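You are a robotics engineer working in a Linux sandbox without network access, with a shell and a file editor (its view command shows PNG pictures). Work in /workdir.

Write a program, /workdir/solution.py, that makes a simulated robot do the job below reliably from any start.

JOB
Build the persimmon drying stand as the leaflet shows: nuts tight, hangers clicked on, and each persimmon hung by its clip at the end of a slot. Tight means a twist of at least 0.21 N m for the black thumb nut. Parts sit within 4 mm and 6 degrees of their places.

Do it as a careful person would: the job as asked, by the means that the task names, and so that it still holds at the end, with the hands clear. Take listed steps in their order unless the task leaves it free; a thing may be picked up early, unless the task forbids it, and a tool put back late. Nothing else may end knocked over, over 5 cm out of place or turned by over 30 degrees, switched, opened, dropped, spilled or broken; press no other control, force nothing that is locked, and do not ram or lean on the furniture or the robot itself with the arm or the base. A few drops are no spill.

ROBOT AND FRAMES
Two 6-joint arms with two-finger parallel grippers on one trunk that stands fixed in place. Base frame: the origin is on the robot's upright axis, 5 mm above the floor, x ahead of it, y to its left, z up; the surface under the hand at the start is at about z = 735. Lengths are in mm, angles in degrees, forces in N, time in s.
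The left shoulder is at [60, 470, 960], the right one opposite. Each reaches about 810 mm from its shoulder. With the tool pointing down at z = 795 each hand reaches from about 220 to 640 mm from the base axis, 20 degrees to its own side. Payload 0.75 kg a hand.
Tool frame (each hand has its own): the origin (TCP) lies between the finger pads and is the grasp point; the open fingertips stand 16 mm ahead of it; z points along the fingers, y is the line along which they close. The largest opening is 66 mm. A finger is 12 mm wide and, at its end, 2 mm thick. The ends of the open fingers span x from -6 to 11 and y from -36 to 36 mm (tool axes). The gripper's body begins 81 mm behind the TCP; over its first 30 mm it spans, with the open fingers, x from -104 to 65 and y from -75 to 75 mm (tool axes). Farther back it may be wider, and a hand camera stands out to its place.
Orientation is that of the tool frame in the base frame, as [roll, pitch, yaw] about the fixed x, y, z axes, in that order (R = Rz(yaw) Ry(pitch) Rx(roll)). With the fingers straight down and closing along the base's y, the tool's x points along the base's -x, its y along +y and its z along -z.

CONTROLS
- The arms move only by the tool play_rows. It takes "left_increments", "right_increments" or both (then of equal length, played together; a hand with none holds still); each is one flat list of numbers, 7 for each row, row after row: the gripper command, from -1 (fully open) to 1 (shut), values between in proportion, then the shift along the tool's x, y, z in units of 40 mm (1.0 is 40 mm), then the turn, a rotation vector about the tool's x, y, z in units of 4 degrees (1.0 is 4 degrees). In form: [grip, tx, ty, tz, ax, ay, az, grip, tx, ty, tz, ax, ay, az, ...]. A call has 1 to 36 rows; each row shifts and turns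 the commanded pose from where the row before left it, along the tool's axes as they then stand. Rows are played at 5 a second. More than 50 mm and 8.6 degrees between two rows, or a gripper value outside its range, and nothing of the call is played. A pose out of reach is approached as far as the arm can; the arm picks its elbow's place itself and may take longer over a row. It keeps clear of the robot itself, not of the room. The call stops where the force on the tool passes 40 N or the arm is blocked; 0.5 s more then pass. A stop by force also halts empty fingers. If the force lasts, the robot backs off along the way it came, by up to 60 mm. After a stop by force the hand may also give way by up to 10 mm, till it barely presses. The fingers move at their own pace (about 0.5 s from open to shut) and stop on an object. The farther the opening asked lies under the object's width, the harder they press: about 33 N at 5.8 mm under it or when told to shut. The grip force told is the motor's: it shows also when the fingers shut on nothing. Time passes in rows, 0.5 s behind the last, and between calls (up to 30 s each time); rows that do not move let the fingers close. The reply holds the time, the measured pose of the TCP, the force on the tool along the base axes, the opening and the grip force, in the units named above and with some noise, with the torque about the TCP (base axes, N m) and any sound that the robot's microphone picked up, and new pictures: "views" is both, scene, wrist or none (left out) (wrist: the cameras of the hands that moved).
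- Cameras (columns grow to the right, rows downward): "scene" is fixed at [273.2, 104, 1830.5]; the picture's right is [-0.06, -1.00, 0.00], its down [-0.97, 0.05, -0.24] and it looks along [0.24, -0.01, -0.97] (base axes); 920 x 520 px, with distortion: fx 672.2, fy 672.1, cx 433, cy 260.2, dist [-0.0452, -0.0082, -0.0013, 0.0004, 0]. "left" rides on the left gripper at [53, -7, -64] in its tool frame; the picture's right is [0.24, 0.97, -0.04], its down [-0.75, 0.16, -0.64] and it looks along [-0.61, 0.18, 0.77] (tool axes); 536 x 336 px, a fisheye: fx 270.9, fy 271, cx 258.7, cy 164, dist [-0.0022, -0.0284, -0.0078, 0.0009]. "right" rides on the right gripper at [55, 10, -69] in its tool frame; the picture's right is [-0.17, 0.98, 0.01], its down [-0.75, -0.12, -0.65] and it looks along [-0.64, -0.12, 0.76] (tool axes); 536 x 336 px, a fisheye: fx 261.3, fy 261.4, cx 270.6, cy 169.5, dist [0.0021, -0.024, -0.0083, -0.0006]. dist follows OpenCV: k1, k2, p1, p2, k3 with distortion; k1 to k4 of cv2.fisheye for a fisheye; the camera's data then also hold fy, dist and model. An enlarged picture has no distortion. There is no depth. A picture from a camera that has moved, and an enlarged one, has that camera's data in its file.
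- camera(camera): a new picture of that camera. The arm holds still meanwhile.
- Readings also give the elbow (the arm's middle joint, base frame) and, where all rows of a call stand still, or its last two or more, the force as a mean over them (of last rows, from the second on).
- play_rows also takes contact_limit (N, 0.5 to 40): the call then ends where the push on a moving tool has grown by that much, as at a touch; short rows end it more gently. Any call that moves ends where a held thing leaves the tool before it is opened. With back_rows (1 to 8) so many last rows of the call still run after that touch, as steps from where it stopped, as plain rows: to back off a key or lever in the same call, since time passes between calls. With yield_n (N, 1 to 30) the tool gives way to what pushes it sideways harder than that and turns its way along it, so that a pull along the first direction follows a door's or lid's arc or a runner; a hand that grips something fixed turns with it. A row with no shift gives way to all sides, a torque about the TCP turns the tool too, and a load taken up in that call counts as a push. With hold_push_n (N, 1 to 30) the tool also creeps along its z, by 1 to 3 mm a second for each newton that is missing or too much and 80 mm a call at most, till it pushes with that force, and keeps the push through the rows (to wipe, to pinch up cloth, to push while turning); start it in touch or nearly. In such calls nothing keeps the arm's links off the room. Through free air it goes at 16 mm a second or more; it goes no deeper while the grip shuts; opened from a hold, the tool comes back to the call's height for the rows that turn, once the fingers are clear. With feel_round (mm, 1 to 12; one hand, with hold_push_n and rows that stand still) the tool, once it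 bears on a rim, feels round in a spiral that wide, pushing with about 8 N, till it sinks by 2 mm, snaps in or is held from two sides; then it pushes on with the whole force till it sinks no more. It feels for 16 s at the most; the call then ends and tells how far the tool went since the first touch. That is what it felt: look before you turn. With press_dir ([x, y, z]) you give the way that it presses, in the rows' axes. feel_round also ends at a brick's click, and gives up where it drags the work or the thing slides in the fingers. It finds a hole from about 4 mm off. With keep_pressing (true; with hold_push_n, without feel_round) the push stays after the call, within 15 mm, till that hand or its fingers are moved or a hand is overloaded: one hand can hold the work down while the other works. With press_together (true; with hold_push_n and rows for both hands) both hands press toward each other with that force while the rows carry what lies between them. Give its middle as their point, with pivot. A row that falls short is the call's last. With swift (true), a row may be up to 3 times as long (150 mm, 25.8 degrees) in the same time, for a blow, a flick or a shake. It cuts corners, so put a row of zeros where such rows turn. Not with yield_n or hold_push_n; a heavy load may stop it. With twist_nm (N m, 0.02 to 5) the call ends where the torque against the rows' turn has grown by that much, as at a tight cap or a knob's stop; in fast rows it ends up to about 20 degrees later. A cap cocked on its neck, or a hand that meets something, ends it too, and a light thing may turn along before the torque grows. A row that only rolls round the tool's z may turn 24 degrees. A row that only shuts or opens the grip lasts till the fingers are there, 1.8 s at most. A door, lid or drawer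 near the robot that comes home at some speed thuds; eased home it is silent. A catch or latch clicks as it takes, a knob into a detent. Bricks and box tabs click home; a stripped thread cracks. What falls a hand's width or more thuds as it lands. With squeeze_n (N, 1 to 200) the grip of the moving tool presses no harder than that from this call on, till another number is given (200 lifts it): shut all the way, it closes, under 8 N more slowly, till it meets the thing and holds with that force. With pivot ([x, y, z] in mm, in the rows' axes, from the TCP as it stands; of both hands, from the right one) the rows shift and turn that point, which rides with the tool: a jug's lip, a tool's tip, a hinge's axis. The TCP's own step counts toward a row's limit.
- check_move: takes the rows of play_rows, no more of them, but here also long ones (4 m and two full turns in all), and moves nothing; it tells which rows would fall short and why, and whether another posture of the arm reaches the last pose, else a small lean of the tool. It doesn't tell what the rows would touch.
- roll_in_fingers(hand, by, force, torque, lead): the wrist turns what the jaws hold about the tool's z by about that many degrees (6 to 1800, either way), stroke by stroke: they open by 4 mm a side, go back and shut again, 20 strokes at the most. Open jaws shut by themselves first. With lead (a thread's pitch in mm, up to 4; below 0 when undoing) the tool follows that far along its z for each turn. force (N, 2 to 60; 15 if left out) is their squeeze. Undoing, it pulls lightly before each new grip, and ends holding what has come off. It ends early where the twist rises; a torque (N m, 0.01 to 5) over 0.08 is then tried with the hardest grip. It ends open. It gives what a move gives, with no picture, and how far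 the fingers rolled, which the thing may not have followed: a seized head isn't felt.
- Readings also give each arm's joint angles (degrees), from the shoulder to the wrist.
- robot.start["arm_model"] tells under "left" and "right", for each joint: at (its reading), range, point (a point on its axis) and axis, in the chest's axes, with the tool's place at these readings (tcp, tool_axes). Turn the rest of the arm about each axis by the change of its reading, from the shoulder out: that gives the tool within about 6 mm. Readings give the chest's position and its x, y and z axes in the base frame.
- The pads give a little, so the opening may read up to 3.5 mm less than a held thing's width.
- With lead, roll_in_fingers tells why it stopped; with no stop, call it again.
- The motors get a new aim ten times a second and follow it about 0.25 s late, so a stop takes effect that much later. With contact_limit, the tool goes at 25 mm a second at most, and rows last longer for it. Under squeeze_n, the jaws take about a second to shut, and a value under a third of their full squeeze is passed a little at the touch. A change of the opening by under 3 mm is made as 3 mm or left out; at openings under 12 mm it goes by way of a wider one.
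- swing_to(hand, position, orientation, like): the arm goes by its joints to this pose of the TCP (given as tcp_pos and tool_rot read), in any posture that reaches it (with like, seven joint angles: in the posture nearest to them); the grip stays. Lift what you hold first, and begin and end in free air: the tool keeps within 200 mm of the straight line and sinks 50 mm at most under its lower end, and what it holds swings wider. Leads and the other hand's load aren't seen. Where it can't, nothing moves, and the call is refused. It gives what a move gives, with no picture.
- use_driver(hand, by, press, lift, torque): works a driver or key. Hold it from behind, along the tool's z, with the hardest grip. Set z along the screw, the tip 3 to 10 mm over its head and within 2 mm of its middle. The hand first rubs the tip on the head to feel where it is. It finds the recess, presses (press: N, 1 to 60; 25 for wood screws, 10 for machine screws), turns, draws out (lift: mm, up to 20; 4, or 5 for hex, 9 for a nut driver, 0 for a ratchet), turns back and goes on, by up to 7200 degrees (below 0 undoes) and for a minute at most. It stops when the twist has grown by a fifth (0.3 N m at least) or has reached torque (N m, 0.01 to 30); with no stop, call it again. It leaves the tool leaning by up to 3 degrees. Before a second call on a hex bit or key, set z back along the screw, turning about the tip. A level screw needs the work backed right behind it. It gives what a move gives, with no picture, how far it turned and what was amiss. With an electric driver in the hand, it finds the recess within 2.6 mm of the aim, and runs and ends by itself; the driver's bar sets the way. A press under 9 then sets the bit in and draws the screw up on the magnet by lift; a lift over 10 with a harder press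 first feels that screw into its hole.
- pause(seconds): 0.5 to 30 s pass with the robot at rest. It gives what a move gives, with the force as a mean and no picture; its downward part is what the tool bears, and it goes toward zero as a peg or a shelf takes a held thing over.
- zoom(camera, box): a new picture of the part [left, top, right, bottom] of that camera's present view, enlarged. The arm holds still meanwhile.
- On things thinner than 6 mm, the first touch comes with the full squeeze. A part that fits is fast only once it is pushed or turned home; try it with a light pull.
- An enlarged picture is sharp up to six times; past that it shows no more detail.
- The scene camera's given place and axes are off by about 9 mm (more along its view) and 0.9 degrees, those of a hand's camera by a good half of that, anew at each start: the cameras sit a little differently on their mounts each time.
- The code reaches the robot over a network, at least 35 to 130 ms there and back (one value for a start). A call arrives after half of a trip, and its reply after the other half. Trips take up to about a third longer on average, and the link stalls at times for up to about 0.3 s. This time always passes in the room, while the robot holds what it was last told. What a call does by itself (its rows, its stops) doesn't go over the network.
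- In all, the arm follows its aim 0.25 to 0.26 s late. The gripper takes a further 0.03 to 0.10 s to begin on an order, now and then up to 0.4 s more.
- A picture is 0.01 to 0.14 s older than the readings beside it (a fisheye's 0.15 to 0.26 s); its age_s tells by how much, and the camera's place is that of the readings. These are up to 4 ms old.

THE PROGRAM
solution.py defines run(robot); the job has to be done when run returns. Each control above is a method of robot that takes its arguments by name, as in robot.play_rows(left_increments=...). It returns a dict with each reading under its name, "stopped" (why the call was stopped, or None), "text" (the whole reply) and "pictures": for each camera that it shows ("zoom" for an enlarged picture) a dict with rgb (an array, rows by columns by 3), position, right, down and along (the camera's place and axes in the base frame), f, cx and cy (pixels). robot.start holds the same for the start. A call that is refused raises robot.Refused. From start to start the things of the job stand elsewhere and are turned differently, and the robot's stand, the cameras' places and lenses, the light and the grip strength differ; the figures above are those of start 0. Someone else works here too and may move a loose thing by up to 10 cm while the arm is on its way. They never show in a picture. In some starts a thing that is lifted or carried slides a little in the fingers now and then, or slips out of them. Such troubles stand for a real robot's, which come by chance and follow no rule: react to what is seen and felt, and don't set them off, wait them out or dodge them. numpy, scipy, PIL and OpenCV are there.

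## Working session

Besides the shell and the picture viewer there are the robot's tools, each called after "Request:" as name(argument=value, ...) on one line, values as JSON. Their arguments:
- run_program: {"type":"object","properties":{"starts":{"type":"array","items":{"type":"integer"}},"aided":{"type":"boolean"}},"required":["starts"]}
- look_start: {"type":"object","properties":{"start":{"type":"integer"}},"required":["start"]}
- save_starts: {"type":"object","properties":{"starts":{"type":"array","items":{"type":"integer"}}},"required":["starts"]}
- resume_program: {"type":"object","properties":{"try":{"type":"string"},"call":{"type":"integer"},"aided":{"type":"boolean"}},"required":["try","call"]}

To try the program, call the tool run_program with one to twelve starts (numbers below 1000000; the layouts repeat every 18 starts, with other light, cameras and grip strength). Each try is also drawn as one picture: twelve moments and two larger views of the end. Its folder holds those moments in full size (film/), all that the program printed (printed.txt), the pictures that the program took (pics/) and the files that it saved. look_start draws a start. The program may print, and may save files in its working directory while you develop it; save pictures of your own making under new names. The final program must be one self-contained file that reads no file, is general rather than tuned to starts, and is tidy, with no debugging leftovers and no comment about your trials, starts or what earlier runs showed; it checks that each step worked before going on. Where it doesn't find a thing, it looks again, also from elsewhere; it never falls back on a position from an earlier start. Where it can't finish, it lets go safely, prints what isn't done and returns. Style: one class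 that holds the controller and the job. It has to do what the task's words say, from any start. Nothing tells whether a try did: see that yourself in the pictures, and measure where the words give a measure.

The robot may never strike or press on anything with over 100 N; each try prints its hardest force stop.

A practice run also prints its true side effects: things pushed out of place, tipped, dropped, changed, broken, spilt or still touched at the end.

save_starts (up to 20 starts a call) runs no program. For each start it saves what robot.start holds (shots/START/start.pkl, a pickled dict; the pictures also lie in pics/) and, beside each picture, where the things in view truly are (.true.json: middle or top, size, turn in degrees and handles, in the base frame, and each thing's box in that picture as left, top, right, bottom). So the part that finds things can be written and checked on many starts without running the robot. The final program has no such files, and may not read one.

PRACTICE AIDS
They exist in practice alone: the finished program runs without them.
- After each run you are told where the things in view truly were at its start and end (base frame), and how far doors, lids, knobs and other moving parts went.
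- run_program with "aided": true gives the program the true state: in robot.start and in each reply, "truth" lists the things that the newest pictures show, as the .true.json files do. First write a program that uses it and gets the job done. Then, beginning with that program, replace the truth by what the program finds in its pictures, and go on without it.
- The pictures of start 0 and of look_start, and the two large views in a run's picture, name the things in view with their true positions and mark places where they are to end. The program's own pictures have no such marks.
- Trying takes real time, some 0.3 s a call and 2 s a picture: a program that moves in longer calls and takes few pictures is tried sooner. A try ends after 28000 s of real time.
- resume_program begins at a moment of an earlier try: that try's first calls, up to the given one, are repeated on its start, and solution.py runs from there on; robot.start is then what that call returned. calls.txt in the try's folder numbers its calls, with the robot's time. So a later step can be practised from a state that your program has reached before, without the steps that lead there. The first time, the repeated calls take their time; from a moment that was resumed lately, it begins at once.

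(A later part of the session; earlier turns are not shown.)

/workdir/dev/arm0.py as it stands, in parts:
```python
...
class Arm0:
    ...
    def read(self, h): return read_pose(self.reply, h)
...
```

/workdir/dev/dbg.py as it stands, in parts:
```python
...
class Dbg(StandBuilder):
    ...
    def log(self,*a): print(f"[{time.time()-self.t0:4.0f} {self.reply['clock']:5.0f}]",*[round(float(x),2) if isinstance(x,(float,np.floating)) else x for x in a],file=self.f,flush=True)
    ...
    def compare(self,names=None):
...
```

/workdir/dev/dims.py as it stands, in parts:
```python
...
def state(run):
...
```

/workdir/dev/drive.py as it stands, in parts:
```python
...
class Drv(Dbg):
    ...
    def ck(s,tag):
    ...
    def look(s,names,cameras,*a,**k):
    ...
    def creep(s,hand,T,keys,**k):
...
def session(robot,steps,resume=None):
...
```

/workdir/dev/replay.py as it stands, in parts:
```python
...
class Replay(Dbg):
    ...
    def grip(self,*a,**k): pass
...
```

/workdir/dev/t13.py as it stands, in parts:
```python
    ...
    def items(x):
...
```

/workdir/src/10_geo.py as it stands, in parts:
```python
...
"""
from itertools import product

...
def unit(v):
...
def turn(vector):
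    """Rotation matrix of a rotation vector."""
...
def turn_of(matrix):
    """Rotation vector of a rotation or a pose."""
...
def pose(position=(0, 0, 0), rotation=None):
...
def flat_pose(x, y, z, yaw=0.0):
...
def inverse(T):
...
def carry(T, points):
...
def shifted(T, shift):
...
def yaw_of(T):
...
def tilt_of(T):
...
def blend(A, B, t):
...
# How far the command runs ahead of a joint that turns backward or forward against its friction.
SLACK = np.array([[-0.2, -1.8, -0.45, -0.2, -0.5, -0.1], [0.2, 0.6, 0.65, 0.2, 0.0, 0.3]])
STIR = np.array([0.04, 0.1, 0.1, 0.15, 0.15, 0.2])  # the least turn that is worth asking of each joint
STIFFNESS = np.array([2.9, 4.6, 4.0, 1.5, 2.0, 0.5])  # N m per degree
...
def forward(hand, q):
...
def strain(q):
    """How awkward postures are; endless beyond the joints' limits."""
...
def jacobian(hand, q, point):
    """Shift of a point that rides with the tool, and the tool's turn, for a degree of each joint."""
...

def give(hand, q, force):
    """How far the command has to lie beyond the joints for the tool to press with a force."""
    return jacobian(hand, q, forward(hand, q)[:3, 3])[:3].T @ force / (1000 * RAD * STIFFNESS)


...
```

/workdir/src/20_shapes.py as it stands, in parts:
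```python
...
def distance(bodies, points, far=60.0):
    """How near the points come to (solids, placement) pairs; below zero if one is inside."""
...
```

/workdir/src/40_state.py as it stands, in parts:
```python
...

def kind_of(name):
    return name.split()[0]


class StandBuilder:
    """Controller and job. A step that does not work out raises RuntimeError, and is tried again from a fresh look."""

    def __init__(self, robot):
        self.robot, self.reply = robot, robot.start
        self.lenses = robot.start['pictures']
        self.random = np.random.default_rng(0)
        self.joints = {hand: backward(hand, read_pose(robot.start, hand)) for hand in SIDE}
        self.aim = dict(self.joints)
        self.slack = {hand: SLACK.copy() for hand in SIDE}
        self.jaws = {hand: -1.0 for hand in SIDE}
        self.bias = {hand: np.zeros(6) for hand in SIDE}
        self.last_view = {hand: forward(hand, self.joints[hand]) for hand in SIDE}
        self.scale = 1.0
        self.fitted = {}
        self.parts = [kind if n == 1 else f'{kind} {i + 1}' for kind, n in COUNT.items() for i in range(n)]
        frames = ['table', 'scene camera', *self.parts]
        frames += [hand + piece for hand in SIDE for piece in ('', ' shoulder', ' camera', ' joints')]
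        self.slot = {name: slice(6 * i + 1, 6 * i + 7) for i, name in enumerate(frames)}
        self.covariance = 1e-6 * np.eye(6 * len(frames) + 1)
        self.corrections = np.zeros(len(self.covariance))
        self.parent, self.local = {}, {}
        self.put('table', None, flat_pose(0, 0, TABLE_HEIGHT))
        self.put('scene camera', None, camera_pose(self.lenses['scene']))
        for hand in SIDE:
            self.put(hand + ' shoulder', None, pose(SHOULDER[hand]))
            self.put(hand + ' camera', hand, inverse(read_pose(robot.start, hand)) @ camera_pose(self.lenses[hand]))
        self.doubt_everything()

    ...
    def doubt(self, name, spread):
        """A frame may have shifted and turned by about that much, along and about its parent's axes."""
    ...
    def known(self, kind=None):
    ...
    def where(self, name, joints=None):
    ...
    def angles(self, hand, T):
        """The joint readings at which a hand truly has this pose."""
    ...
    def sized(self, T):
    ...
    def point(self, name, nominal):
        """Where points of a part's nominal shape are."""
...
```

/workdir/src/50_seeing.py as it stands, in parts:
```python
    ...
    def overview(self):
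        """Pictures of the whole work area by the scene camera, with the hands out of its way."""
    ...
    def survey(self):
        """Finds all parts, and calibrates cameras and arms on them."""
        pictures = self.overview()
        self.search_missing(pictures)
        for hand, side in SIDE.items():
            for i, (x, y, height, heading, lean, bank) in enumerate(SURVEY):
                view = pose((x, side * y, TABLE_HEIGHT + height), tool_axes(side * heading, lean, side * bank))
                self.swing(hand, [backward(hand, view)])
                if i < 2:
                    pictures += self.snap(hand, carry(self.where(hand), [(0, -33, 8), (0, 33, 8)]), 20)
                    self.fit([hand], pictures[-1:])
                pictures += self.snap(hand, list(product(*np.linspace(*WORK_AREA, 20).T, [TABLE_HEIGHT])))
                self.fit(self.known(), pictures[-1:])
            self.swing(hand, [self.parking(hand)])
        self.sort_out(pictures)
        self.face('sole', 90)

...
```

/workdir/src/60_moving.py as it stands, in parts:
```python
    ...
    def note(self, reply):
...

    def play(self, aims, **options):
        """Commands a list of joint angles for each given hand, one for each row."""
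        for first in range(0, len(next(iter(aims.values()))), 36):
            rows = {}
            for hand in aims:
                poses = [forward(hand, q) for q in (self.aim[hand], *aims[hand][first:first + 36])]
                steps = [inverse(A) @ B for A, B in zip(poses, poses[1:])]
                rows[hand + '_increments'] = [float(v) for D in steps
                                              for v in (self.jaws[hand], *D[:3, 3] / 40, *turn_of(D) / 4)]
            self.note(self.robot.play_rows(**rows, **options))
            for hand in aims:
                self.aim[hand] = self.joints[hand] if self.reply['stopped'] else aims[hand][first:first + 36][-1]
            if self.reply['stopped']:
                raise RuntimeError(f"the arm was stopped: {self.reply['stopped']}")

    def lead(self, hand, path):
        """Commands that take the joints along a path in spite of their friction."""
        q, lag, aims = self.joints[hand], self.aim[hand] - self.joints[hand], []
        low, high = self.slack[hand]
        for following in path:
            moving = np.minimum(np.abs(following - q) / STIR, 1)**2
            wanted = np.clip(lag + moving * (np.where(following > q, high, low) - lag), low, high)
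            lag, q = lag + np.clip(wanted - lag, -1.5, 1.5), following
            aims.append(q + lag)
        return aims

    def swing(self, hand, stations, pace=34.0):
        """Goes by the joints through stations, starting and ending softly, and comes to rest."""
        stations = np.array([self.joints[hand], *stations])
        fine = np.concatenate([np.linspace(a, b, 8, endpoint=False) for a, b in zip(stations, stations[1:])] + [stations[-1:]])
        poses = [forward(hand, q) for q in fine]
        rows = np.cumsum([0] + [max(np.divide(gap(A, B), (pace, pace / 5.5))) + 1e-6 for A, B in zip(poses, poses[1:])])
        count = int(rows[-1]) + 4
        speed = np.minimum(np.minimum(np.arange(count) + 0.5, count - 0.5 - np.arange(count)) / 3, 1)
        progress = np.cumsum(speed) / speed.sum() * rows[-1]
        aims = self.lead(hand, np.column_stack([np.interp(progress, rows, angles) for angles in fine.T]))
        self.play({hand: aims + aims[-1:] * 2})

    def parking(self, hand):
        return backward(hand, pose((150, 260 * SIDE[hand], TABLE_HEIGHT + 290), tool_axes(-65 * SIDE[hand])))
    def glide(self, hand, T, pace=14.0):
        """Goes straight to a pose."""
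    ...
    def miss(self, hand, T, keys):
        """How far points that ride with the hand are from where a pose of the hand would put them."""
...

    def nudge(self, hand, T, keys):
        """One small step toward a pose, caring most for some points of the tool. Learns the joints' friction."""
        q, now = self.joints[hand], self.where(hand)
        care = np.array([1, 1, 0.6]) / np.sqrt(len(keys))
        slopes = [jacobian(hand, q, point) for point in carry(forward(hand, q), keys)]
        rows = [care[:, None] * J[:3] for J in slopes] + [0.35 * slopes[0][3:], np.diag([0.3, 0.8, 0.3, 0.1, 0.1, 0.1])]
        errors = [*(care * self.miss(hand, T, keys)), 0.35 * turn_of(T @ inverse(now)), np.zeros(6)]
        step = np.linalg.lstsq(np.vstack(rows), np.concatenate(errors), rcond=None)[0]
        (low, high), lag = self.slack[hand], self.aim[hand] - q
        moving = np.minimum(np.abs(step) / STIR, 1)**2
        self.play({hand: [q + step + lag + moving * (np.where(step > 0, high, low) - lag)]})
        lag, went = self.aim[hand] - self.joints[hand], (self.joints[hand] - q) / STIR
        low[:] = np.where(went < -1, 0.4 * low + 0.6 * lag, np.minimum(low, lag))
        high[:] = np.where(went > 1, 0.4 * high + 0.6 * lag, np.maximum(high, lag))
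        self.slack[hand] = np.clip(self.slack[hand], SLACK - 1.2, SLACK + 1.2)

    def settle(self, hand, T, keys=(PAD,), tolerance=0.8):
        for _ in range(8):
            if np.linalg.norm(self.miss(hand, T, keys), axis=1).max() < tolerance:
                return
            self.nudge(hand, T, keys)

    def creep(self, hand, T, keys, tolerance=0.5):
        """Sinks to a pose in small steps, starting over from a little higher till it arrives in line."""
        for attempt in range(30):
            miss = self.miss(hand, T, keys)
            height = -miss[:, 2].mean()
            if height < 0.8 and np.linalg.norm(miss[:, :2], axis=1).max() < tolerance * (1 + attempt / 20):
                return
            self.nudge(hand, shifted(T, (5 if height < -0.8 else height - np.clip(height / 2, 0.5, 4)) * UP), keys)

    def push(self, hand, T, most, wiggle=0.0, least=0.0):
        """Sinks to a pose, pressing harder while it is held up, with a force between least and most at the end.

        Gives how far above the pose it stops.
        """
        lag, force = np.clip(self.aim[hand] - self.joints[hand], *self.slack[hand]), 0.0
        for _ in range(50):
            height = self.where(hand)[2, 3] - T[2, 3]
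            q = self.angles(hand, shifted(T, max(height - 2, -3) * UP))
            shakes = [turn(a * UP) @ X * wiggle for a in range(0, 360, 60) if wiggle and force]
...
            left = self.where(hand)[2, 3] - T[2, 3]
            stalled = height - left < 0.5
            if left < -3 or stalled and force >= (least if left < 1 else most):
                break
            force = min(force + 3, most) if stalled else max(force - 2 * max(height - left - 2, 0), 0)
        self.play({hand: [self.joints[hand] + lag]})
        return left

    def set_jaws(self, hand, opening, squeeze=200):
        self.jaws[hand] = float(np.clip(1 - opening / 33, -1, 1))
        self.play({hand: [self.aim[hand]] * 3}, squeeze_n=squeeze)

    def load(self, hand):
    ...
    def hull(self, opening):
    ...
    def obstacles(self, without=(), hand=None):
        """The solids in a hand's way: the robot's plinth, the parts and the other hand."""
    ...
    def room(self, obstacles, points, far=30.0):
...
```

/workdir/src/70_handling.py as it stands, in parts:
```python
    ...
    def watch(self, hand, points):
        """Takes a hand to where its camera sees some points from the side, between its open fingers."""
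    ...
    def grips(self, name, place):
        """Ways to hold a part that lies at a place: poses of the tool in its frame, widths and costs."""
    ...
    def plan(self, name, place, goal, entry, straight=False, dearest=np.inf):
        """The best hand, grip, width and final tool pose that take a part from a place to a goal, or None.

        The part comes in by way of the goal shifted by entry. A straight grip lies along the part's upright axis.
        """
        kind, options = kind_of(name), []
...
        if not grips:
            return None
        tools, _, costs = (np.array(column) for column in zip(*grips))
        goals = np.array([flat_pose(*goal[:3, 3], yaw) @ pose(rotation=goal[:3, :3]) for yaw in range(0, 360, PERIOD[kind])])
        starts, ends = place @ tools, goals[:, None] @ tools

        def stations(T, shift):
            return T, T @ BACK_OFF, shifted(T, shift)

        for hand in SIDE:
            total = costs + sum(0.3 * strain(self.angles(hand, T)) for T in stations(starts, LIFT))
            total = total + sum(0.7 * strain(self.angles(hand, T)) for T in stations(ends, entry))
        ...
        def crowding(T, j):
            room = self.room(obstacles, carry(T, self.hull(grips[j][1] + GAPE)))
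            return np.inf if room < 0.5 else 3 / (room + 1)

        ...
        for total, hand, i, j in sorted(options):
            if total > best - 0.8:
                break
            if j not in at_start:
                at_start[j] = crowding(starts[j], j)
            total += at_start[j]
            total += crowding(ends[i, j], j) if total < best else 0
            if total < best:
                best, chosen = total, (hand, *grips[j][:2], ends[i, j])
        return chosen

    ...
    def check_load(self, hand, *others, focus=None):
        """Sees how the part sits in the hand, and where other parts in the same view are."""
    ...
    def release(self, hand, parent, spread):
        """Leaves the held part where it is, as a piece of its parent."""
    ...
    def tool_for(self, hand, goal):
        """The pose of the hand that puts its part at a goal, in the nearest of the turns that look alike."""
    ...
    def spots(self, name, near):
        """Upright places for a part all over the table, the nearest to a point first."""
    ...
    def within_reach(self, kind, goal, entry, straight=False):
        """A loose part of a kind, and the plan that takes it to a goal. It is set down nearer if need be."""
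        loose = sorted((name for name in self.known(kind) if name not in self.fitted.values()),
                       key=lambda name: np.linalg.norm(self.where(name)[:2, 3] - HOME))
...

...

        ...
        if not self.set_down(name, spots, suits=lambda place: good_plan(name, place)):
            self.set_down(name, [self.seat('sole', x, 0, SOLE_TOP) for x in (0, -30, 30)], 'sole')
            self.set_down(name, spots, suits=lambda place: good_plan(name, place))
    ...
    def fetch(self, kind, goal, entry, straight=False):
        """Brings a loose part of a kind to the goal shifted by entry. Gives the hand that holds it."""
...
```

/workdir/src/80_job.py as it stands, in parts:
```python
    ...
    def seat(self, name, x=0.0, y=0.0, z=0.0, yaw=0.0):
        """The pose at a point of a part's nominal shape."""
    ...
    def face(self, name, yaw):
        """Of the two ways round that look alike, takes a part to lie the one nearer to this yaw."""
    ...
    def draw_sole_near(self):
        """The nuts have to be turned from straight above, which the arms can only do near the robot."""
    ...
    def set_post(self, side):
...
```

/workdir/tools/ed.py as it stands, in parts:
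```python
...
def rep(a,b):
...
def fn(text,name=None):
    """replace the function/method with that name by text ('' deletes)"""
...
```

```bash
cd /workdir; python3 - <<'E'
import sys; sys.path.insert(0,'tools')
from ed import *
rep("[[-0.2, -1.8, -0.45, -0.2, -0.5, -0.1], [0.2, 0.6, 0.65, 0.2, 0.0, 0.3]]","[[-0.12, -2.7, -0.7, -0.1, -0.2, -0.1], [0.12, -0.25, -0.1, 0.1, 0.2, 0.1]]")
rep("[0.04, 0.1, 0.1, 0.15, 0.15, 0.2]","[0.03, 0.15, 0.08, 0.1, 0.1, 0.15]")
rep('''def give(''','''def burden(hand, q):
    """The shoulder's sag and friction grow with the arm's reach."""
    return np.array([1, np.linalg.norm((carry(forward(hand, q), -100 * UP) - SHOULDER[hand])[:2]) / 500, 1, 1, 1, 1])


def give(''')
rep("""        self.jaws = {hand: -1.0""","""        self.sense = {hand: np.zeros(6, int) for hand in SIDE}  # 1 for the joints that last turned forward
        self.jaws = {hand: -1.0""")
fn('''
    def play(self, aims, **options):
        """Commands a list of joint angles for each given hand, one for each row."""
        paths = {hand: [forward(hand, self.aim[hand])] for hand in aims}
        for row in zip(*aims.values()):
            steps = [(path, path[-1], forward(hand, q)) for (hand, path), q in zip(paths.items(), row)]
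            count = 1 + int(max(max(np.divide(gap(A, B), (48, 8.3))) for _, A, B in steps))
            for path, A, B in steps:
                path += [blend(A, B, (i + 1) / count) for i in range(count)]
        rows = {hand: [[self.jaws[hand], *D[:3, 3] / 40, *turn_of(D) / 4] for D in np.linalg.solve(path[:-1], path[1:])]
                for hand, path in paths.items()}
        for first in range(0, max(map(len, rows.values())), 36):
            self.note(self.robot.play_rows(**options, **{hand + '_increments': np.ravel(rows[hand][first:first + 36]).tolist()
                                                         for hand in aims}))
            if self.reply['stopped']:
                self.aim.update({hand: self.joints[hand] for hand in aims})
                raise RuntimeError(f"the arm was stopped: {self.reply['stopped']}")
        self.aim.update({hand: aims[hand][-1] for hand in aims})

    def anchor(self, hand):
        """Rows count from the last command; this makes it a known one, at which the arm rests."""
        self.aim[hand] = self.joints[hand] + self.slack[hand].mean(0) * burden(hand, self.joints[hand])
        T = forward(hand, self.aim[hand])
        self.note(self.robot.swing_to(hand=hand, position=T[:3, 3].tolist(), like=self.reply[hand + '_joint angles'],
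                                      orientation=Rotation.from_matrix(T[:3, :3]).as_euler('xyz', degrees=True).tolist()))

    def lag(self, hand, q):
        return np.choose(self.sense[hand], self.slack[hand]) * burden(hand, q)

    def learn(self, hand, moved):
        """Notes how far the joints that have just moved freely stay behind their command."""
        q = self.joints[hand]
        error = (self.aim[hand] - q - self.lag(hand, q)) / burden(hand, q)
        self.slack[hand][self.sense[hand], range(6)] += moved * np.clip(error, -1, 1) * [0.1, 0.35, 0.15, 0.05, 0.05, 0.05]
''')
fn('''
    def lead(self, hand, path):
        """Commands that take the joints along a path in spite of their friction."""
        turns = np.asarray(path) - self.joints[hand]
        first = turns[(np.abs(turns) > STIR).argmax(0), range(6)]
        self.sense[hand] = np.where(np.abs(first) > STIR, first > 0, self.sense[hand])
        q = self.joints[hand]
        aims = [q + self.lag(hand, q)]
        for following in path:
            moving = (np.abs(following - q) > STIR) | ((following > q) == self.sense[hand])
            self.sense[hand], q = np.where(moving, following > q, self.sense[hand]), np.where(moving, following, q)
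            aims.append(q + self.lag(hand, q))
        return aims
''')
rep("""        aims = self.lead(hand, np.column_stack([np.interp(progress, rows, angles) for angles in fine.T]))
        self.play({hand: aims + aims[-1:] * 2})
""","""        aims = self.lead(hand, np.column_stack([np.interp(progress, rows, angles) for angles in fine.T]))
        self.play({hand: aims + aims[-1:] * 2})
        self.learn(hand, np.abs(aims[-1] - aims[-4]) > 3 * STIR)
""")
fn('''
    def nudge(self, hand, T, keys):
        """One small step toward a pose, caring most for some points of the tool and sparing the sticky shoulder."""
        q, care = self.joints[hand], np.array([1, 1, 0.6]) / np.sqrt(len(keys))
        slopes = [jacobian(hand, q, point) for point in carry(forward(hand, q), keys)]
        rows = [care[:, None] * J[:3] for J in slopes] + [0.5 * slopes[0][3:]]
        errors = [*(care * self.miss(hand, T, keys)), 0.5 * turn_of(T @ inverse(self.where(hand))), np.zeros(6)]
        for reluctance in (0.5, 50):
            damping = np.diag([0.3, reluctance, 0.3, 0.1, 0.1, 0.1])
            step = 0.85 * np.linalg.lstsq(np.vstack(rows + [damping]), np.concatenate(errors), rcond=None)[0]
            if (step[1] > 0) == self.sense[hand][1] or abs(step[1]) > 0.35:
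                break
        lag = self.lag(hand, q)
        self.sense[hand] = np.where(np.abs(step) > STIR, step > 0, self.sense[hand])
        self.play({hand: [self.aim[hand] + step + 0.9 * (self.lag(hand, q) - lag)]})
        self.learn(hand, (self.joints[hand] - q) * (2 * self.sense[hand] - 1) > STIR)
''')
fn('''
    def push(self, hand, T, most, wiggle=0.0, least=0.0):
        """Sinks to a pose, pressing harder while it is held up, with a force between least and most at the end.

        Gives how far above the pose it stops.
        """
        self.sense[hand] = (self.angles(hand, shifted(T, -UP)) > self.angles(hand, T)).astype(int)
        lag = np.where([0, 1, 1, 0, 1, 0], self.lag(hand, self.joints[hand]), self.slack[hand].mean(0))
        force, step, left = 0.0, 2.5, self.where(hand)[2, 3] - T[2, 3]
        for _ in range(40):
            height, q = left, self.angles(hand, shifted(T, max(left - step, min(left - 1.5, -1)) * UP))
            shakes = [turn(a * UP) @ X * wiggle for a in range(0, 360, 60) if wiggle and force > 4 and left > 2]
            self.play({hand: [q + lag + give(hand, q, shake - force * UP) for shake in (*shakes, 0)]})
            left = self.where(hand)[2, 3] - T[2, 3]
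            stalled = height - left < 0.5
            if left < -4 or stalled and force >= (least if left < 1.5 else most):
                break
            force = min(force + 3, most) if stalled else max(force - 2 * max(height - left - step, 0), 0)
            step = np.clip(1.5 * (height - left), 2, 5)
        self.play({hand: [self.joints[hand] + lag]})
        return left
''')
rep("""        pictures = self.overview()
""","""        for hand in SIDE:
            self.anchor(hand)
        pictures = self.overview()
""")
rep("keys=(PAD,), tolerance=0.8","keys=(PAD,), tolerance=1.0")
rep("keys, tolerance=0.5","keys, tolerance=0.7")
E
grep -n "def creep" -A12 src/60_moving.py
```

```text
104:    def creep(self, hand, T, keys, tolerance=0.7):
105-        """Sinks to a pose in small steps, starting over from a little higher till it arrives in line."""
106-        for attempt in range(30):
107-            miss = self.miss(hand, T, keys)
108-            height = -miss[:, 2].mean()
109-            if height < 0.8 and np.linalg.norm(miss[:, :2], axis=1).max() < tolerance * (1 + attempt / 20):
110-                return
111-            self.nudge(hand, shifted(T, (5 if height < -0.8 else height - np.clip(height / 2, 0.5, 4)) * UP), keys)
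112-
113-    def push(self, hand, T, most, wiggle=0.0, least=0.0):
114-        """Sinks to a pose, pressing harder while it is held up, with a force between least and most at the end.
115-
116-        Gives how far above the pose it stops.
```

```bash
cd /workdir; python3 - <<'E'
import sys; sys.path.insert(0,'tools')
from ed import *
fn('''
    def line_up(self, hand, goal, height, keys, *others):
        """Brings the held part to a height over a goal by sight, caring most for some points of its nominal shape."""
        name = self.load(hand)
        self.doubt('sole', ON_TABLE)
        self.check_load(hand, *others)
        self.glide(hand, shifted(self.tool_for(hand, goal()), (height + 7) * UP))
        self.doubt(name, 0.3 * IN_HAND)
        for key in keys:
            self.look([name, *others], [hand, OTHER[hand]], self.point(name, key) - np.outer((0, 20), UP), 25)
        T = self.tool_for(hand, goal())
        self.creep(hand, shifted(T, height * UP), carry(self.sized(self.local[name]), keys))
        return T
''')
s=open('src/80_job.py').read()
s+='''
    def stud_tips(self):
        return np.array([self.point(self.fitted['post', side], STUD_TOP * UP) for side in (-1, 1)])

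    def mount_beam(self):
        def goal():
            right, left = self.stud_tips()
            return flat_pose(*(left + right) / 2 - depth * UP, np.degrees(np.arctan2(*(left - right)[1::-1])))

        depth, posts = self.scale * STUD, self.known('post')
        hand = self.fetch('beam', goal(), (depth + 22) * UP)
        self.watch(OTHER[hand], self.stud_tips()[int(hand == 'right')])
        T = self.line_up(hand, goal, depth + 1.5, [(-SPAN, 0, 0), (SPAN, 0, 0)], *posts, 'sole')
        left = self.push(hand, T, 18, wiggle=2.0, least=6)
        self.release(hand, 'sole', 1.5)
        self.doubt('sole', ON_TABLE)
        self.look(['beam', 'sole', *posts], [*SIDE, 'scene'])
        self.face('beam', 90)
        self.fitted['beam'] = 'beam'
'''
open('src/80_job.py','w').write(s)
E
cat > solution.py <<'E'
import sys; sys.path.insert(0,'/workdir/dev')
from drive import *
def steps(B):
    B.quiet=1; tr=B.truth; B.survey(); B.quiet=0; B.truth=tr
    B.log('scale',B.scale,'table',B.where('table')[2,3],[n for n in B.parts if n not in B.parent],np.median([e for n,e in B.compare() if e is not None],0)); B.ck('survey')
    B.log(B.slack)
    B.draw_sole_near(); B.ck('tow')
    B.within_reach('nut',B.seat('sole',SPAN,0,SOLE_TOP+POST_TOP+BEAM_TOP),30*UP,True); B.ck('share')
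    for s in (-1,1): B.tracepush=s>0; B.set_post(s); B.ck(f'post{s}')
    B.mount_beam(); B.ck('beam')
    B.log(B.slack)
def run(robot): session(robot,steps)
E
```

```text
(no output)
```

Request:
run_program(starts=[0], aided=true)

```text
start 0: the program ran to its end; ended at 307 s after 149 calls; force stops 0; side effects: none; picture: runs/021_start0/film.png
truly, at the start (base frame, mm): drying stand sole middle [538.0, 56.0, 749.0], turned -84.0 degrees; notched beam middle [398.0, 50.0, 747.0], turned -79.0 degrees; stand post middle [573.0, -191.0, 823.0], turned 97.0 degrees; stand post middle [639.0, -182.0, 823.0], turned -85.0 degrees; peeled persimmon middle [311.0, 169.0, 775.0], turned -62.0 degrees; peeled persimmon middle [465.0, 280.0, 775.0], turned -94.0 degrees; peeled persimmon middle [555.0, 303.0, 775.0], turned -99.0 degrees; peeled persimmon middle [331.0, 339.0, 775.0], turned -117.0 degrees; peeled persimmon middle [441.0, 408.0, 775.0], turned -70.0 degrees; peeled persimmon middle [609.0, 424.0, 775.0], turned -100.0 degrees; black thumb nut middle [454.0, -174.0, 744.0], turned -118.0 degrees; black thumb nut middle [499.0, -218.0, 744.0], turned -41.0 degrees; green fruit hanger middle [366.0, -255.0, 753.0], turned 0.0 degrees; green fruit hanger middle [557.0, -324.0, 753.0], turned 21.0 degrees; green fruit hanger middle [666.0, -331.0, 753.0], turned -20.0 degrees
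truly, at the end (base frame, mm): drying stand sole middle [354.0, 9.0, 749.0], turned -91.0 degrees; notched beam middle [320.0, 11.0, 774.0], turned -91.0 degrees; stand post middle [573.0, -191.0, 823.0], turned 97.0 degrees; stand post middle [639.0, -182.0, 823.0], turned -85.0 degrees; peeled persimmon middle [265.0, 250.0, 775.0], turned -106.0 degrees; peeled persimmon middle [465.0, 280.0, 775.0], turned -94.0 degrees; peeled persimmon middle [555.0, 303.0, 775.0], turned -99.0 degrees; peeled persimmon middle [331.0, 339.0, 775.0], turned -117.0 degrees; peeled persimmon middle [441.0, 408.0, 775.0], turned -70.0 degrees; peeled persimmon middle [609.0, 424.0, 775.0], turned -100.0 degrees; black thumb nut middle [444.0, -223.0, 744.0], turned -11.0 degrees; black thumb nut middle [499.0, -218.0, 744.0], turned -41.0 degrees; green fruit hanger middle [369.0, -299.0, 753.0], turned 0.0 degrees; green fruit hanger middle [557.0, -324.0, 753.0], turned 21.0 degrees; green fruit hanger middle [666.0, -331.0, 753.0], turned -20.0 degrees; post block middle [606.0, -187.0, 749.0], turned -83.0 degrees
```

```bash
cd /workdir; f=runs/021*/log.txt; sed -n '1,/CK share/p' $f | grep -v "look\|held" | cut -c1-150;  sed -n '/CK share/,$p' $f | cut -c1-250
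```

```text
[  93   103] scale 1.05 table 735.93 [] [ 3.73 -1.63  0.8  -0.07  0.09]
[  93   103] CK survey 49
[  93   103] {'left': array([[-0.11, -2.61, -0.76, -0.13, -0.24, -0.1 ],
       [ 0.15, -0.26, -0.03,  0.1 ,  0.24,  0.13]]), 'right': array([[-0.12, -2.39, -0.84, -0.1 , -0.23, -0.13],
       [ 0.13, -0.14, -0.15,  0.13,  0.26,  0.1 ]])}
[  93   103] PICK nut 1 right lean 5 w 29.98
[ 104   128] settle 3 [2.1 1.8 -2.2] [-0.9 -0.2 -0.0] 0.34
[ 120   149] push 4 0.17 [-0.8 -0.6 -0.2]
[ 122   153] PICK hanger 1 right lean 15 w 27.35
[ 127   162] settle 2 [-2.2 -0.1 -5.2] [-0.5 -0.8 0.0] 0.23
[ 138   176] push 5 -0.35 [-0.3 0.4 0.4]
[ 141   180] PICK persimmon 2 left lean 15 w 15.78
[ 149   196] settle 4 [-1.7 0.1 -4.5] [-0.5 -0.3 -0.7] 0.64
[ 162   212] push 4 -2.03 [-0.6 0.3 2.0]
[ 165   216] PICK beam left lean 15 w 29.45
[ 173   230] settle 2 [-0.6 -1.7 -3.4] [-0.3 0.3 -0.1] 0.3
[ 185   243] push 3 -0.18 [-0.4 -0.3 0.2]
[ 224   284] settle 1 [-0.5 -0.3 -2.1] [-1.0 0.3 -0.3] 0.42
[ 231   291] settle 1 [2.3 0.4 -0.5] [-0.1 -0.9 0.1] 0.33
[ 255   307] CK tow 149
[ 272   307] Traceback (most recent call last):
  File "/workdir/dev/drive.py", line 45, in session
    try: steps(B)
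         ~~~~~^^^
  File "solution.py", line 8, in steps
    B.within_reach('nut',B.seat('sole',SPAN,0,SOLE_TOP+POST_TOP+BEAM_TOP),30*UP,True); B.ck('share')
    ~~~~~~~~~~~~~~^^^^^^^^^^^^^^^^^^^^^^^^^^^^^^^^^^^^^^^^^^^^^^^^^^^^^^^^^^^^^^^^^^^
  File "core.py", line 1173, in within_reach
    raise RuntimeError(f'the {name} cannot be brought to its place')
RuntimeError: the nut 1 cannot be brought to its place

[ 272   307] CK end 149
```

```bash
cd /workdir/dev; cat > t24.py <<'E'
from dims import *
B=state('021'); goal=B.seat('sole',SPAN,0,SOLE_TOP+POST_TOP+BEAM_TOP)
for n in B.known(): print(n,B.where(n)[:3,3].round(),round(yaw_of(B.where(n))),end='; ')
for n in ('nut 1','nut 2'):
  ob=B.obstacles([n])
  for p in B.spots(n,np.array([470,60]))[:16]:
    d=distance(ob,carry(B.sized(p),SKINS['nut']))
    if d>16: print(n,p[:2,3],round(d),bool(B.plan(n,p,goal,30*UP,True,5)),bool(B.plan(n,B.where(n),p,LIFT)))
n='nut 1'; p=B.where('table')@flat_pose(475,75,0,0); ob=B.obstacles([n])
for g,w,c in B.grips(n,B.where(n)):
    T=B.where(n)@g
    if 24<180-tilt_of(T)<36 and np.isfinite(strain(B.angles('right',T))) and np.isfinite(strain(B.angles('right',np.array([p@flat_pose(0,0,0,a)@g for a in range(0,360,12)])))).any(): print(round(180-tilt_of(T)),B.angles('right',T).round(),round(B.room(ob,carry(T,B.hull(w+GAPE))),1),round(distance(ob,carry(T,B.hull(w+GAPE)))),end=' | ')
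E
python3 t24.py | cut -c1-1500
```

```text
sole [357.   8. 736.] 89; beam [324.  10. 763.] 89; persimmon 1 [560. 300. 736.] -1; persimmon 2 [270. 249. 736.] -48; persimmon 3 [336. 337. 736.] 5; persimmon 4 [470. 278. 736.] 2; persimmon 5 [447. 405. 736.] -1; persimmon 6 [614. 421. 736.] 0; post 1 [ 642. -186.  765.] 5; post 2 [ 575. -193.  765.] 7; block [ 608. -189.  736.] 7; hanger 1 [ 370. -300.  736.] 89; hanger 2 [ 558. -327.  736.] 111; hanger 3 [ 668. -335.  736.] 70; nut 1 [ 446. -225.  736.] 133; nut 2 [ 501. -220.  736.] 30; nut 1 [495.  50.] 37 False True
nut 1 [495.  75.] 36 True False
nut 1 [495.  25.] 37 False True
nut 1 [495. 100.] 36 True False
nut 1 [520.  50.] 60 False True
nut 1 [520.  75.] 60 False False
nut 2 [495.  50.] 37 False True
nut 2 [495.  75.] 37 True False
nut 2 [495.  25.] 38 False True
nut 2 [495. 100.] 36 True False
nut 2 [520.  50.] 60 False True
nut 2 [520.  75.] 60 False False
30 [35. 61. 54. -6. 95. -4.] 5.8 6 | 35 [ 35.  66.  45.  -7. 104.  -4.] 3.6 4 | 35 [ 42.  59.  61. -22.  90. 152.] 0.7 1 | 30 [ 41.  55.  66. -20.  84. 152.] 3.6 5 | 30 [ 22.  34. 110.  53.  31.  79.] 7.1 11 | 35 [ 20.  35. 112.  65.  32.  66.] 7.2 11 | 35 [  20.   35.  112.   65.   33. -113.] 3.2 8 | 30 [  22.   34.  110.   53.   31. -101.] 3.6 12 | 30 [ 41.  55.  66. -20.  84. -28.] 5.2 5 | 35 [ 42.  59.  61. -22.  90. -28.] 4.8 5 | 35 [ 47.  48.  83. -37.  68. 135.] 3.2 3 | 30 [ 46.  46.  85. -34.  64. 132.] 3.6 10 | 30 [20. 42. 93. 36. 55. 64.] 3.5 4 | 35 [18. 44. 92. 40. 58. 59.] 3.6 4 | 35 [  18.   44.   92.   40.   58. -121.] 3.2 4 | 30 [  20.   42.   93.   36.   55. -116.] 3.6 4 | 30 [ 46.  46.  85. -33.  64. -48.] 7.1 12 | 35 [ 47.  48.  83. -37.  68. -45.] -0.6 -1 | 35 [ 48.  38. 105. -57.  43. 124.] 0.4 0 | 30 [ 46.  37. 104. -50.  41. 116.] 3.6 4 |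 30 [23. 51. 74. 22. 76. 45.] 0.1 0 | 35 [21. 54. 70. 24. 82. 44.] -1.5 -2 | 35 [  22.   54.   69.   24.   82. -136.] -1.5 -2 | 30 [  23.   51.   73.   22.   77. -134.] 0.1 0 | 30 [ 46.  37. 104. -49.  41. -65.] -2.1 -2 | 35 [ 48.  38. 105. -57.  43. -56.] -7.3 -7 | 30 [ 40.  31. 117. -72.  17. 102.] 3.7 13 | 30 [28. 59. 58.  8. 92. 23.] -10.5 -11 | 35 [ 28.  64.  50.  10. 100.  23.] -10.5 -10 | 35 [  28.   64.   49.   10.  100. -157.] -6.4 -6 | 30 [  29.   59.   57.    8.   92. -157.] -0.8 -1 | 30 [ 40.  32. 117. -71.  17. -78.] 7.2 15 | 
```

```bash
cd /workdir; python3 - <<'E'
import sys; sys.path.insert(0,'tools')
from ed import *
fn('','grips')
rep('''def kind_of(name):
    return name.split()[0]
''','''def kind_of(name):
    return name.split()[0]


@lru_cache
def grips(kind, scale, down):
    """Ways to hold a part for which this direction is down: poses of the tool in its frame, widths and costs."""
    out = []
    for (point, axis, width, cost), sign, lean in product(GRIPS[kind], (-1, 1), range(-70, 71, 5)):
        across = sign * axis
        if abs(across @ down) < 0.35:
            along = turn(lean * across) @ unit(down - (across @ down) * across)
            R = np.column_stack([np.cross(across, along), across, along])
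            pad = PAD * UP if kind == 'nut' else PAD
            out.append((pose(scale * np.array(point) - R @ pad, R), scale * width, cost + (lean / 55)**2))
    return out
''')
rep("""        grips = [grip for grip in self.grips(name, place) if grip[2] < dearest and (not straight or grip[0][2, 2] < -0.999)]
        if not grips:
            return None
        tools, _, costs = (np.array(column) for column in zip(*grips))
""","""        ways = [(tool, width, cost) for tool, width, cost in grips(kind, round(self.scale, 3), tuple(-place[2, :3].round(1)))
                if cost < dearest and (not straight or tool[2, 2] < -0.999)]
        if not ways:
            return None
        tools, widths, costs = (np.array(column) for column in zip(*ways))
""")
rep("self.hull(grips[j][1] + GAPE)","self.hull(widths[j] + GAPE)")
rep("(hand, *grips[j][:2], ends[i, j])","(hand, tools[j], widths[j], ends[i, j])")
rep("[self.seat('sole', x, 0, SOLE_TOP) for x in (0, -30, 30)]","[self.seat('sole', 0, y, SOLE_TOP) for y in (-40, 40)]")
E
python3 - <<'E'
s=open('/workdir/solution.py').read().split('\n')
open('/workdir/solution.py','w').write('\n'.join(s[:3]+s[7:]).replace("session(robot,steps)","session(robot,steps,('021_start0','tow'))"))
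E
cat solution.py
```

```text
import sys; sys.path.insert(0,'/workdir/dev')
from drive import *
def steps(B):
    B.within_reach('nut',B.seat('sole',SPAN,0,SOLE_TOP+POST_TOP+BEAM_TOP),30*UP,True); B.ck('share')
    for s in (-1,1): B.tracepush=s>0; B.set_post(s); B.ck(f'post{s}')
    B.mount_beam(); B.ck('beam')
    B.log(B.slack)
def run(robot): session(robot,steps,('021_start0','tow'))
```

Request:
resume_program(try="021_start0", call=149, aided=true)

```text
start 0: the program crashed; ended at 307 s after 0 calls; force stops 0; side effects: none; picture: runs/022_start0/film.png
truly, at the start (base frame, mm): drying stand sole middle [538.0, 56.0, 749.0], turned -84.0 degrees; notched beam middle [398.0, 50.0, 747.0], turned -79.0 degrees; stand post middle [573.0, -191.0, 823.0], turned 97.0 degrees; stand post middle [639.0, -182.0, 823.0], turned -85.0 degrees; peeled persimmon middle [311.0, 169.0, 775.0], turned -62.0 degrees; peeled persimmon middle [465.0, 280.0, 775.0], turned -94.0 degrees; peeled persimmon middle [555.0, 303.0, 775.0], turned -99.0 degrees; peeled persimmon middle [331.0, 339.0, 775.0], turned -117.0 degrees; peeled persimmon middle [441.0, 408.0, 775.0], turned -70.0 degrees; peeled persimmon middle [609.0, 424.0, 775.0], turned -100.0 degrees; black thumb nut middle [454.0, -174.0, 744.0], turned -118.0 degrees; black thumb nut middle [499.0, -218.0, 744.0], turned -41.0 degrees; green fruit hanger middle [366.0, -255.0, 753.0], turned 0.0 degrees; green fruit hanger middle [557.0, -324.0, 753.0], turned 21.0 degrees; green fruit hanger middle [666.0, -331.0, 753.0], turned -20.0 degrees
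truly, at the end (base frame, mm): drying stand sole middle [354.0, 9.0, 749.0], turned -91.0 degrees; notched beam middle [320.0, 11.0, 774.0], turned -91.0 degrees; stand post middle [573.0, -191.0, 823.0], turned 97.0 degrees; stand post middle [639.0, -182.0, 823.0], turned -85.0 degrees; peeled persimmon middle [265.0, 250.0, 775.0], turned -106.0 degrees; peeled persimmon middle [465.0, 280.0, 775.0], turned -94.0 degrees; peeled persimmon middle [555.0, 303.0, 775.0], turned -99.0 degrees; peeled persimmon middle [331.0, 339.0, 775.0], turned -117.0 degrees; peeled persimmon middle [441.0, 408.0, 775.0], turned -70.0 degrees; peeled persimmon middle [609.0, 424.0, 775.0], turned -100.0 degrees; black thumb nut middle [444.0, -223.0, 744.0], turned -11.0 degrees; black thumb nut middle [499.0, -218.0, 744.0], turned -41.0 degrees; green fruit hanger middle [369.0, -299.0, 753.0], turned 0.0 degrees; green fruit hanger middle [557.0, -324.0, 753.0], turned 21.0 degrees; green fruit hanger middle [666.0, -331.0, 753.0], turned -20.0 degrees; post block middle [606.0, -187.0, 749.0], turned -83.0 degrees
Traceback (most recent call last):
  File "solution.py", line 2, in <module>
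    from drive import *
  File "/workdir/dev/drive.py", line 2, in <module>
    from dbg import *
  File "/workdir/dev/dbg.py", line 8, in <module>
    exec(compile(SRC,'core.py','exec'),core.__dict__); sys.modules['core']=core
    ~~~~^^^^^^^^^^^^^^^^^^^^^^^^^^^^^^^^^^^^^^^^^^^^^
  File "core.py", line 462, in <module>
    @lru_cache
     ^^^^^^^^^
NameError: name 'lru_cache' is not defined
```

```bash
cd /workdir; f=runs/022*/log.txt; sed -n '1,/CK share/p' $f | grep -v "look\|held" | cut -c1-150;  sed -n '/CK share/,$p' $f | cut -c1-250
```

```text
sed: can't read runs/022*/log.txt: No such file or directory
sed: can't read runs/022*/log.txt: No such file or directory
```

```bash
cd /workdir; sed -i 's/^from itertools import product/from functools import lru_cache\nfrom itertools import product/' src/10_geo.py; cd dev; python3 kin.py 9 | cut -c1-100; python3 -m pyflakes --version
```

```text
9 16 *peL15(104,67>112,63) *peL10(91,62>103,62) *beL30(84,38>52,53) tow16/0.3/21 tow41/0.9/16 y30 *n
python3.13: No module named pyflakes
```

Request:
resume_program(try="021_start0", call=149, aided=true)

```text
start 0: the program ran to its end; ended at 574 s after 174 calls; force stops 0; side effects: none; picture: runs/023_start0/film.png
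truly, at the start (base frame, mm): drying stand sole middle [538.0, 56.0, 749.0], turned -84.0 degrees; notched beam middle [398.0, 50.0, 747.0], turned -79.0 degrees; stand post middle [573.0, -191.0, 823.0], turned 97.0 degrees; stand post middle [639.0, -182.0, 823.0], turned -85.0 degrees; peeled persimmon middle [311.0, 169.0, 775.0], turned -62.0 degrees; peeled persimmon middle [465.0, 280.0, 775.0], turned -94.0 degrees; peeled persimmon middle [555.0, 303.0, 775.0], turned -99.0 degrees; peeled persimmon middle [331.0, 339.0, 775.0], turned -117.0 degrees; peeled persimmon middle [441.0, 408.0, 775.0], turned -70.0 degrees; peeled persimmon middle [609.0, 424.0, 775.0], turned -100.0 degrees; black thumb nut middle [454.0, -174.0, 744.0], turned -118.0 degrees; black thumb nut middle [499.0, -218.0, 744.0], turned -41.0 degrees; green fruit hanger middle [366.0, -255.0, 753.0], turned 0.0 degrees; green fruit hanger middle [557.0, -324.0, 753.0], turned 21.0 degrees; green fruit hanger middle [666.0, -331.0, 753.0], turned -20.0 degrees
truly, at the end (base frame, mm): drying stand sole middle [354.0, 9.0, 749.0], turned -91.0 degrees; notched beam middle [355.0, 9.0, 885.0], turned -91.0 degrees; stand post middle [352.0, -133.0, 823.0], turned -90.0 degrees; stand post middle [356.0, 151.0, 823.0], turned -1.0 degrees; peeled persimmon middle [265.0, 250.0, 775.0], turned -106.0 degrees; peeled persimmon middle [465.0, 280.0, 775.0], turned -94.0 degrees; peeled persimmon middle [555.0, 303.0, 775.0], turned -99.0 degrees; peeled persimmon middle [331.0, 339.0, 775.0], turned -117.0 degrees; peeled persimmon middle [441.0, 408.0, 775.0], turned -70.0 degrees; peeled persimmon middle [609.0, 424.0, 775.0], turned -100.0 degrees; black thumb nut middle [490.0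, 77.0, 744.0], turned 169.0 degrees; black thumb nut middle [499.0, -218.0, 744.0], turned -41.0 degrees; green fruit hanger middle [369.0, -299.0, 753.0], turned 0.0 degrees; green fruit hanger middle [557.0, -324.0, 753.0], turned 21.0 degrees; green fruit hanger middle [666.0, -331.0, 753.0], turned -20.0 degrees; post block middle [605.0, -187.0, 749.0], turned -83.0 degrees
```

```bash
cd /workdir; f=runs/023*/log.txt; sed -n '1,/CK share/p' $f | grep -v "look\|held" | cut -c1-150;  sed -n '/CK share/,$p' $f | cut -c1-250
```

```text
[   4   307] PICK nut 1 right lean 20 w 29.95
[  13   326] settle 1 [1.2 -2.8 -3.9] [0.4 -0.3 -0.8] 0.2
[  35   350] push 3 0.2 [1.8 0.4 0.2]
[  38   354] PICK nut 1 left lean 20 w 29.95
[  49   378] settle 8 [2.6 -0.3 -4.1] [0.9 -0.3 0.9] 0.46
[  62   391] push 3 0.45 [0.2 0.8 -0.4]
[  65   396] CK share 193
[  65   396] CK share 193
[  65   396] PICK post 2 right lean 10 w 27.33
post 2@56r:0.85 [  72   408] look post 2 d[0.1 0.1 -0.0]0.1 e[2.0 -2.5 1.7 -0.2 0.1]
[  77   417] settle 8 [0.7 0.3 -5.7] [0.3 -0.1 1.0] 0.18
post 2@57r:0.90 [  81   422] look post 2 d[0.2 0.1 -0.4]0.4 e[2.1 -2.7 1.6 -0.5 0.5]
[  81   422] held 26.5 [-0.5 -0.1 -1.2] [-0.3 0.2 0.3]
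post 2@58r:0.87 sole@58r:0.86 [  93   435] look post 2 d[-0.0 -0.0 0.0]0.3 e[3.0 -1.2 0.7 -1.1 0.2] sole d[0.3 0.1 0.0]0.2 e[3.9 -1.3 0.8 0.1 0.1]
post 2@59r,60l:0.90 sole@59r,60l:0.82 [  96   437] look post 2 d[-0.0 -0.0 -0.1]0.1 e[2.5 -1.3 0.2 -1.0 0.1] sole d[0.1 0.1 -0.0]0.2 e[4.0 -1.2 0.4 -0.1 0.1]
[ 101   445] creep 9 [0.0 -0.3 -0.2] 0.04
[ 116   457] push 14 0.6 [0.2 0.4 -0.5]
post 2@61r,62s:0.87 sole@61r,62s:0.94 [ 120   461] look post 2 d[0.2 -0.1 0.6]0.4 e[2.8 -1.5 1.2 0.1 0.0] sole d[-0.3 -0.4 -0.0]0.0 e[3.6 -1.6 0.4 -0.2 0.1]
[ 120   461] CK post-1 242
[ 120   461] PICK post 1 right lean 40 w 27.33
post 1@63r:0.84 [ 123   467] look post 1 d[-0.7 -0.2 -0.0]0.3 e[2.3 -3.8 1.3 -0.6 0.2]
[ 125   471] settle 1 [3.3 0.1 -4.2] [0.4 0.2 -0.6] 0.26
post 1@64r:0.82 [ 128   475] look post 1 d[0.1 -0.3 0.1]0.4 e[2.1 -2.6 0.7 -0.5 -0.7]
[ 128   475] held 26.5 [-0.1 0.2 0.7] [0.2 -0.3 0.2]
post 1@65r:0.90 sole@65r:0.85 [ 145   496] look post 1 d[0.1 -0.1 0.0]0.1 e[4.8 -0.9 0.4 -0.9 -0.1] sole d[0.0 0.2 0.0]0.1 e[3.6 -1.3 0.4 -0.1 0.1]
post 1@66r,67l:0.95 sole@66r,67l:0.80 [ 148   498] look post 1 d[-0.1 -0.0 -0.1]0.2 e[5.1 -1.1 0.4 0.0 -0.4] sole d[0.3 -0.1 -0.0]0.1 e[3.9 -1.4 0.4 -0.1 0.1]
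[ 154   507] creep 10 [-0.3 0.3 0.2] 0.39
[ 154   508]     r [359.5 138.1 849.3] lag [0.01 0.05 -1.11 -0.09 0.29 0.28] F [-6 -9 2] o 26.5 
[ 155   508]     r [360.0 138.6 848.6] lag [0.01 0.27 -0.83 0.20 -0.00 -0.11] F [-5 -10 6] o 26.5 
[ 156   509]     r [360.0 138.6 848.6] lag [0.01 0.14 -0.88 0.10 0.15 0.03] F [-5 -9 4] o 26.5 
[ 157   510]     r [359.4 137.6 842.4] lag [0.00 0.21 -0.94 -0.16 0.68 0.43] F [-2 -1 3] o 26.5 
[ 159   511]     r [360.0 137.1 835.0] lag [0.16 -0.29 -0.69 -0.02 -0.32 0.29] F [-6 -10 3] o 26.5 
[ 160   512]     r [360.1 137.4 830.9] lag [0.16 -0.04 -0.56 0.06 -0.59 0.02] F [-5 -7 4] o 26.5 
[ 161   513]     r [360.3 137.5 829.7] lag [0.15 0.13 -0.65 0.13 -0.52 -0.06] F [-6 -12 6] o 26.5 
[ 162   513]     r [360.4 137.5 829.7] lag [0.16 0.08 -0.63 0.11 -0.50 -0.03] F [-6 -11 6] o 26.5 
[ 163   514]     r [360.5 138.9 829.2] lag [0.09 0.45 -0.51 -0.45 0.37 0.35] F [0 0 9] o 26.5 
[ 164   515]     r [360.6 138.8 829.3] lag [0.11 0.94 -0.23 -0.55 0.46 0.34] F [0 0 10] o 26.5 
[ 165   516]     r [360.7 138.7 829.3] lag [0.12 1.39 0.05 -0.68 0.59 0.36] F [0 0 12] o 26.5 
[ 166   517]     r [360.5 139.1 829.1] lag [0.02 -0.35 -0.36 -0.13 0.01 0.15] F [2 2 9] o 26.5 
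[ 166   517] push 12 0.95 [-0.3 0.0 -0.8]
post 1@68r,69s:0.92 sole@68r,69s:0.95 [ 170   521] look post 1 d[-0.4 0.4 0.3]0.3 e[4.5 -1.7 0.7 -0.4 0.0] sole d[-0.2 -0.2 -0.0]0.0 e[3.7 -1.6 0.3 -0.2 0.1]
[ 170   521] CK post1 283
[ 170   521] PICK beam left lean 15 w 29.43
beam@70l:0.89 [ 176   534] look beam d[0.7 -0.1 -0.0]0.0 e[4.0 -0.2 0.6 -0.2 0.1]
[ 178   538] settle 2 [0.7 -1.9 -4.7] [0.1 0.5 -0.4] 0.48
beam@71l:0.78 [ 183   543] look beam d[-0.2 -0.1 -0.3]0.3 e[3.9 0.1 0.4 -0.5 -0.0]
[ 183   543] held 28.6 [0.9 0.0 -0.3] [0.3 0.3 -0.4]
beam@72l:0.81 post 1@72l:0.00 post 2@72l:0.00 sole@72l:0.85 [ 192   553] look beam d[0.0 -0.0 0.1]0.1 e[3.6 -1.0 0.7 -0.2 -0.4] sole d[0.0 0.1 -0.0]0.0 e[3.7 -1.5 0.3 -0.2 0.1]
beam@73l,74r:0.76 post 1@73l,74r:0.85 post 2@73l,74r:0.89 sole@73l,74r:0.93 [ 195   555] look beam d[-0.5 0.1 -0.5]0.3 e[3.6 -0.8 1.1 -0.2 0.6] post 1 d[-0.0 0.0 -0.1]0.0 e[4.4 -1.5 0.6 -0.4 0.1] post 2 d[0.0 -0.0 0.1]0.0 e[2.6 -1.3 1.2 0.0 0.0] sole
beam@75r:0.61 post 1@75r:0.72 post 2@75r:0.00 sole@75r:0.00 [ 196   555] look beam d[-0.1 0.0 0.3]0.1 e[3.6 -0.9 0.5 -0.1 0.4] post 1 d[-0.0 -0.0 0.0]0.0 e[4.4 -1.5 0.7 -0.4 0.1]
[ 199   561] creep 6 [0.2 0.1 0.4 0.4 0.1 0.1] 0.35
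[ 200   562]     l [357.2 8.0 926.6] lag [-0.08 -0.33 -0.65 0.21 0.12 0.04] F [2 -3 2] o 28.6 
[ 201   563]     l [358.0 7.7 921.4] lag [-0.09 -0.26 -0.43 0.10 0.03 0.03] F [1 -1 3] o 28.6 
[ 201   563]     l [357.5 8.6 916.0] lag [-0.07 -0.18 -0.57 -0.02 -0.09 -0.09] F [1 -3 4] o 28.6 
[ 202   564]     l [358.0 8.4 911.2] lag [-0.09 -0.24 -0.36 -0.04 -0.24 -0.06] F [2 -2 3] o 28.6 
[ 203   565]     l [358.0 8.7 906.6] lag [-0.08 -0.14 -0.50 -0.14 -0.13 0.00] F [2 -2 3] o 28.6 
[ 204   566]     l [358.0 8.6 901.6] lag [-0.07 -0.17 -0.52 -0.15 -0.07 0.04] F [2 -2 2] o 28.6 
[ 205   567]     l [358.2 8.6 897.6] lag [-0.11 -0.11 -0.44 -0.08 -0.15 -0.10] F [2 -2 6] o 28.6 
[ 206   568]     l [358.2 8.6 897.6] lag [-0.11 -0.08 -0.38 -0.08 -0.24 -0.08] F [2 -2 5] o 28.6 
[ 207   568]     l [358.3 8.3 897.7] lag [-0.11 0.28 -0.15 0.04 -0.11 -0.11] F [0 1 7] o 28.6 
[ 208   569]     l [358.3 8.4 897.6] lag [-0.12 0.65 0.06 0.10 -0.04 -0.13] F [2 -1 12] o 28.6 
[ 209   570]     l [358.3 8.3 897.5] lag [0.01 -0.30 -0.33 -0.02 -0.10 0.11] F [2 -2 6] o 28.6 
[ 209   570] push 11 0.61 [-0.9 -0.7 -0.5]
beam@76l,77r,78s:0.74 sole@76l,77r,78s:0.92 post 1@76l,77r,78s:0.81 post 2@76l,77r,78s:0.71 [ 213   574] look beam d[-0.1 0.2 0.0]0.1 e[3.3 -1.2 0.4 -0.2 0.1] sole d[0.1 -0.4 -0.0]0.0 e[3.6 -1.8 0.1 -0.1 0.1] post 1 d[-0.0 -0.0 0.1]0.1 e[4.4 -1.9 0.6
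[ 213   574] CK beam 323
[ 213   574] {'left': array([[-0.15, -2.34, -1.08, -0.13, -0.13, -0.12],
       [ 0.14, -0.27, -0.33,  0.13,  0.36,  0.1 ]]), 'right': array([[-0.06, -2.32, -1.03, -0.16, -0.13,  0.  ],
       [ 0.2 , -0.25, -0.32,  0.14,  0.27,  0.17]])}
[ 213   574] CK end 323
```

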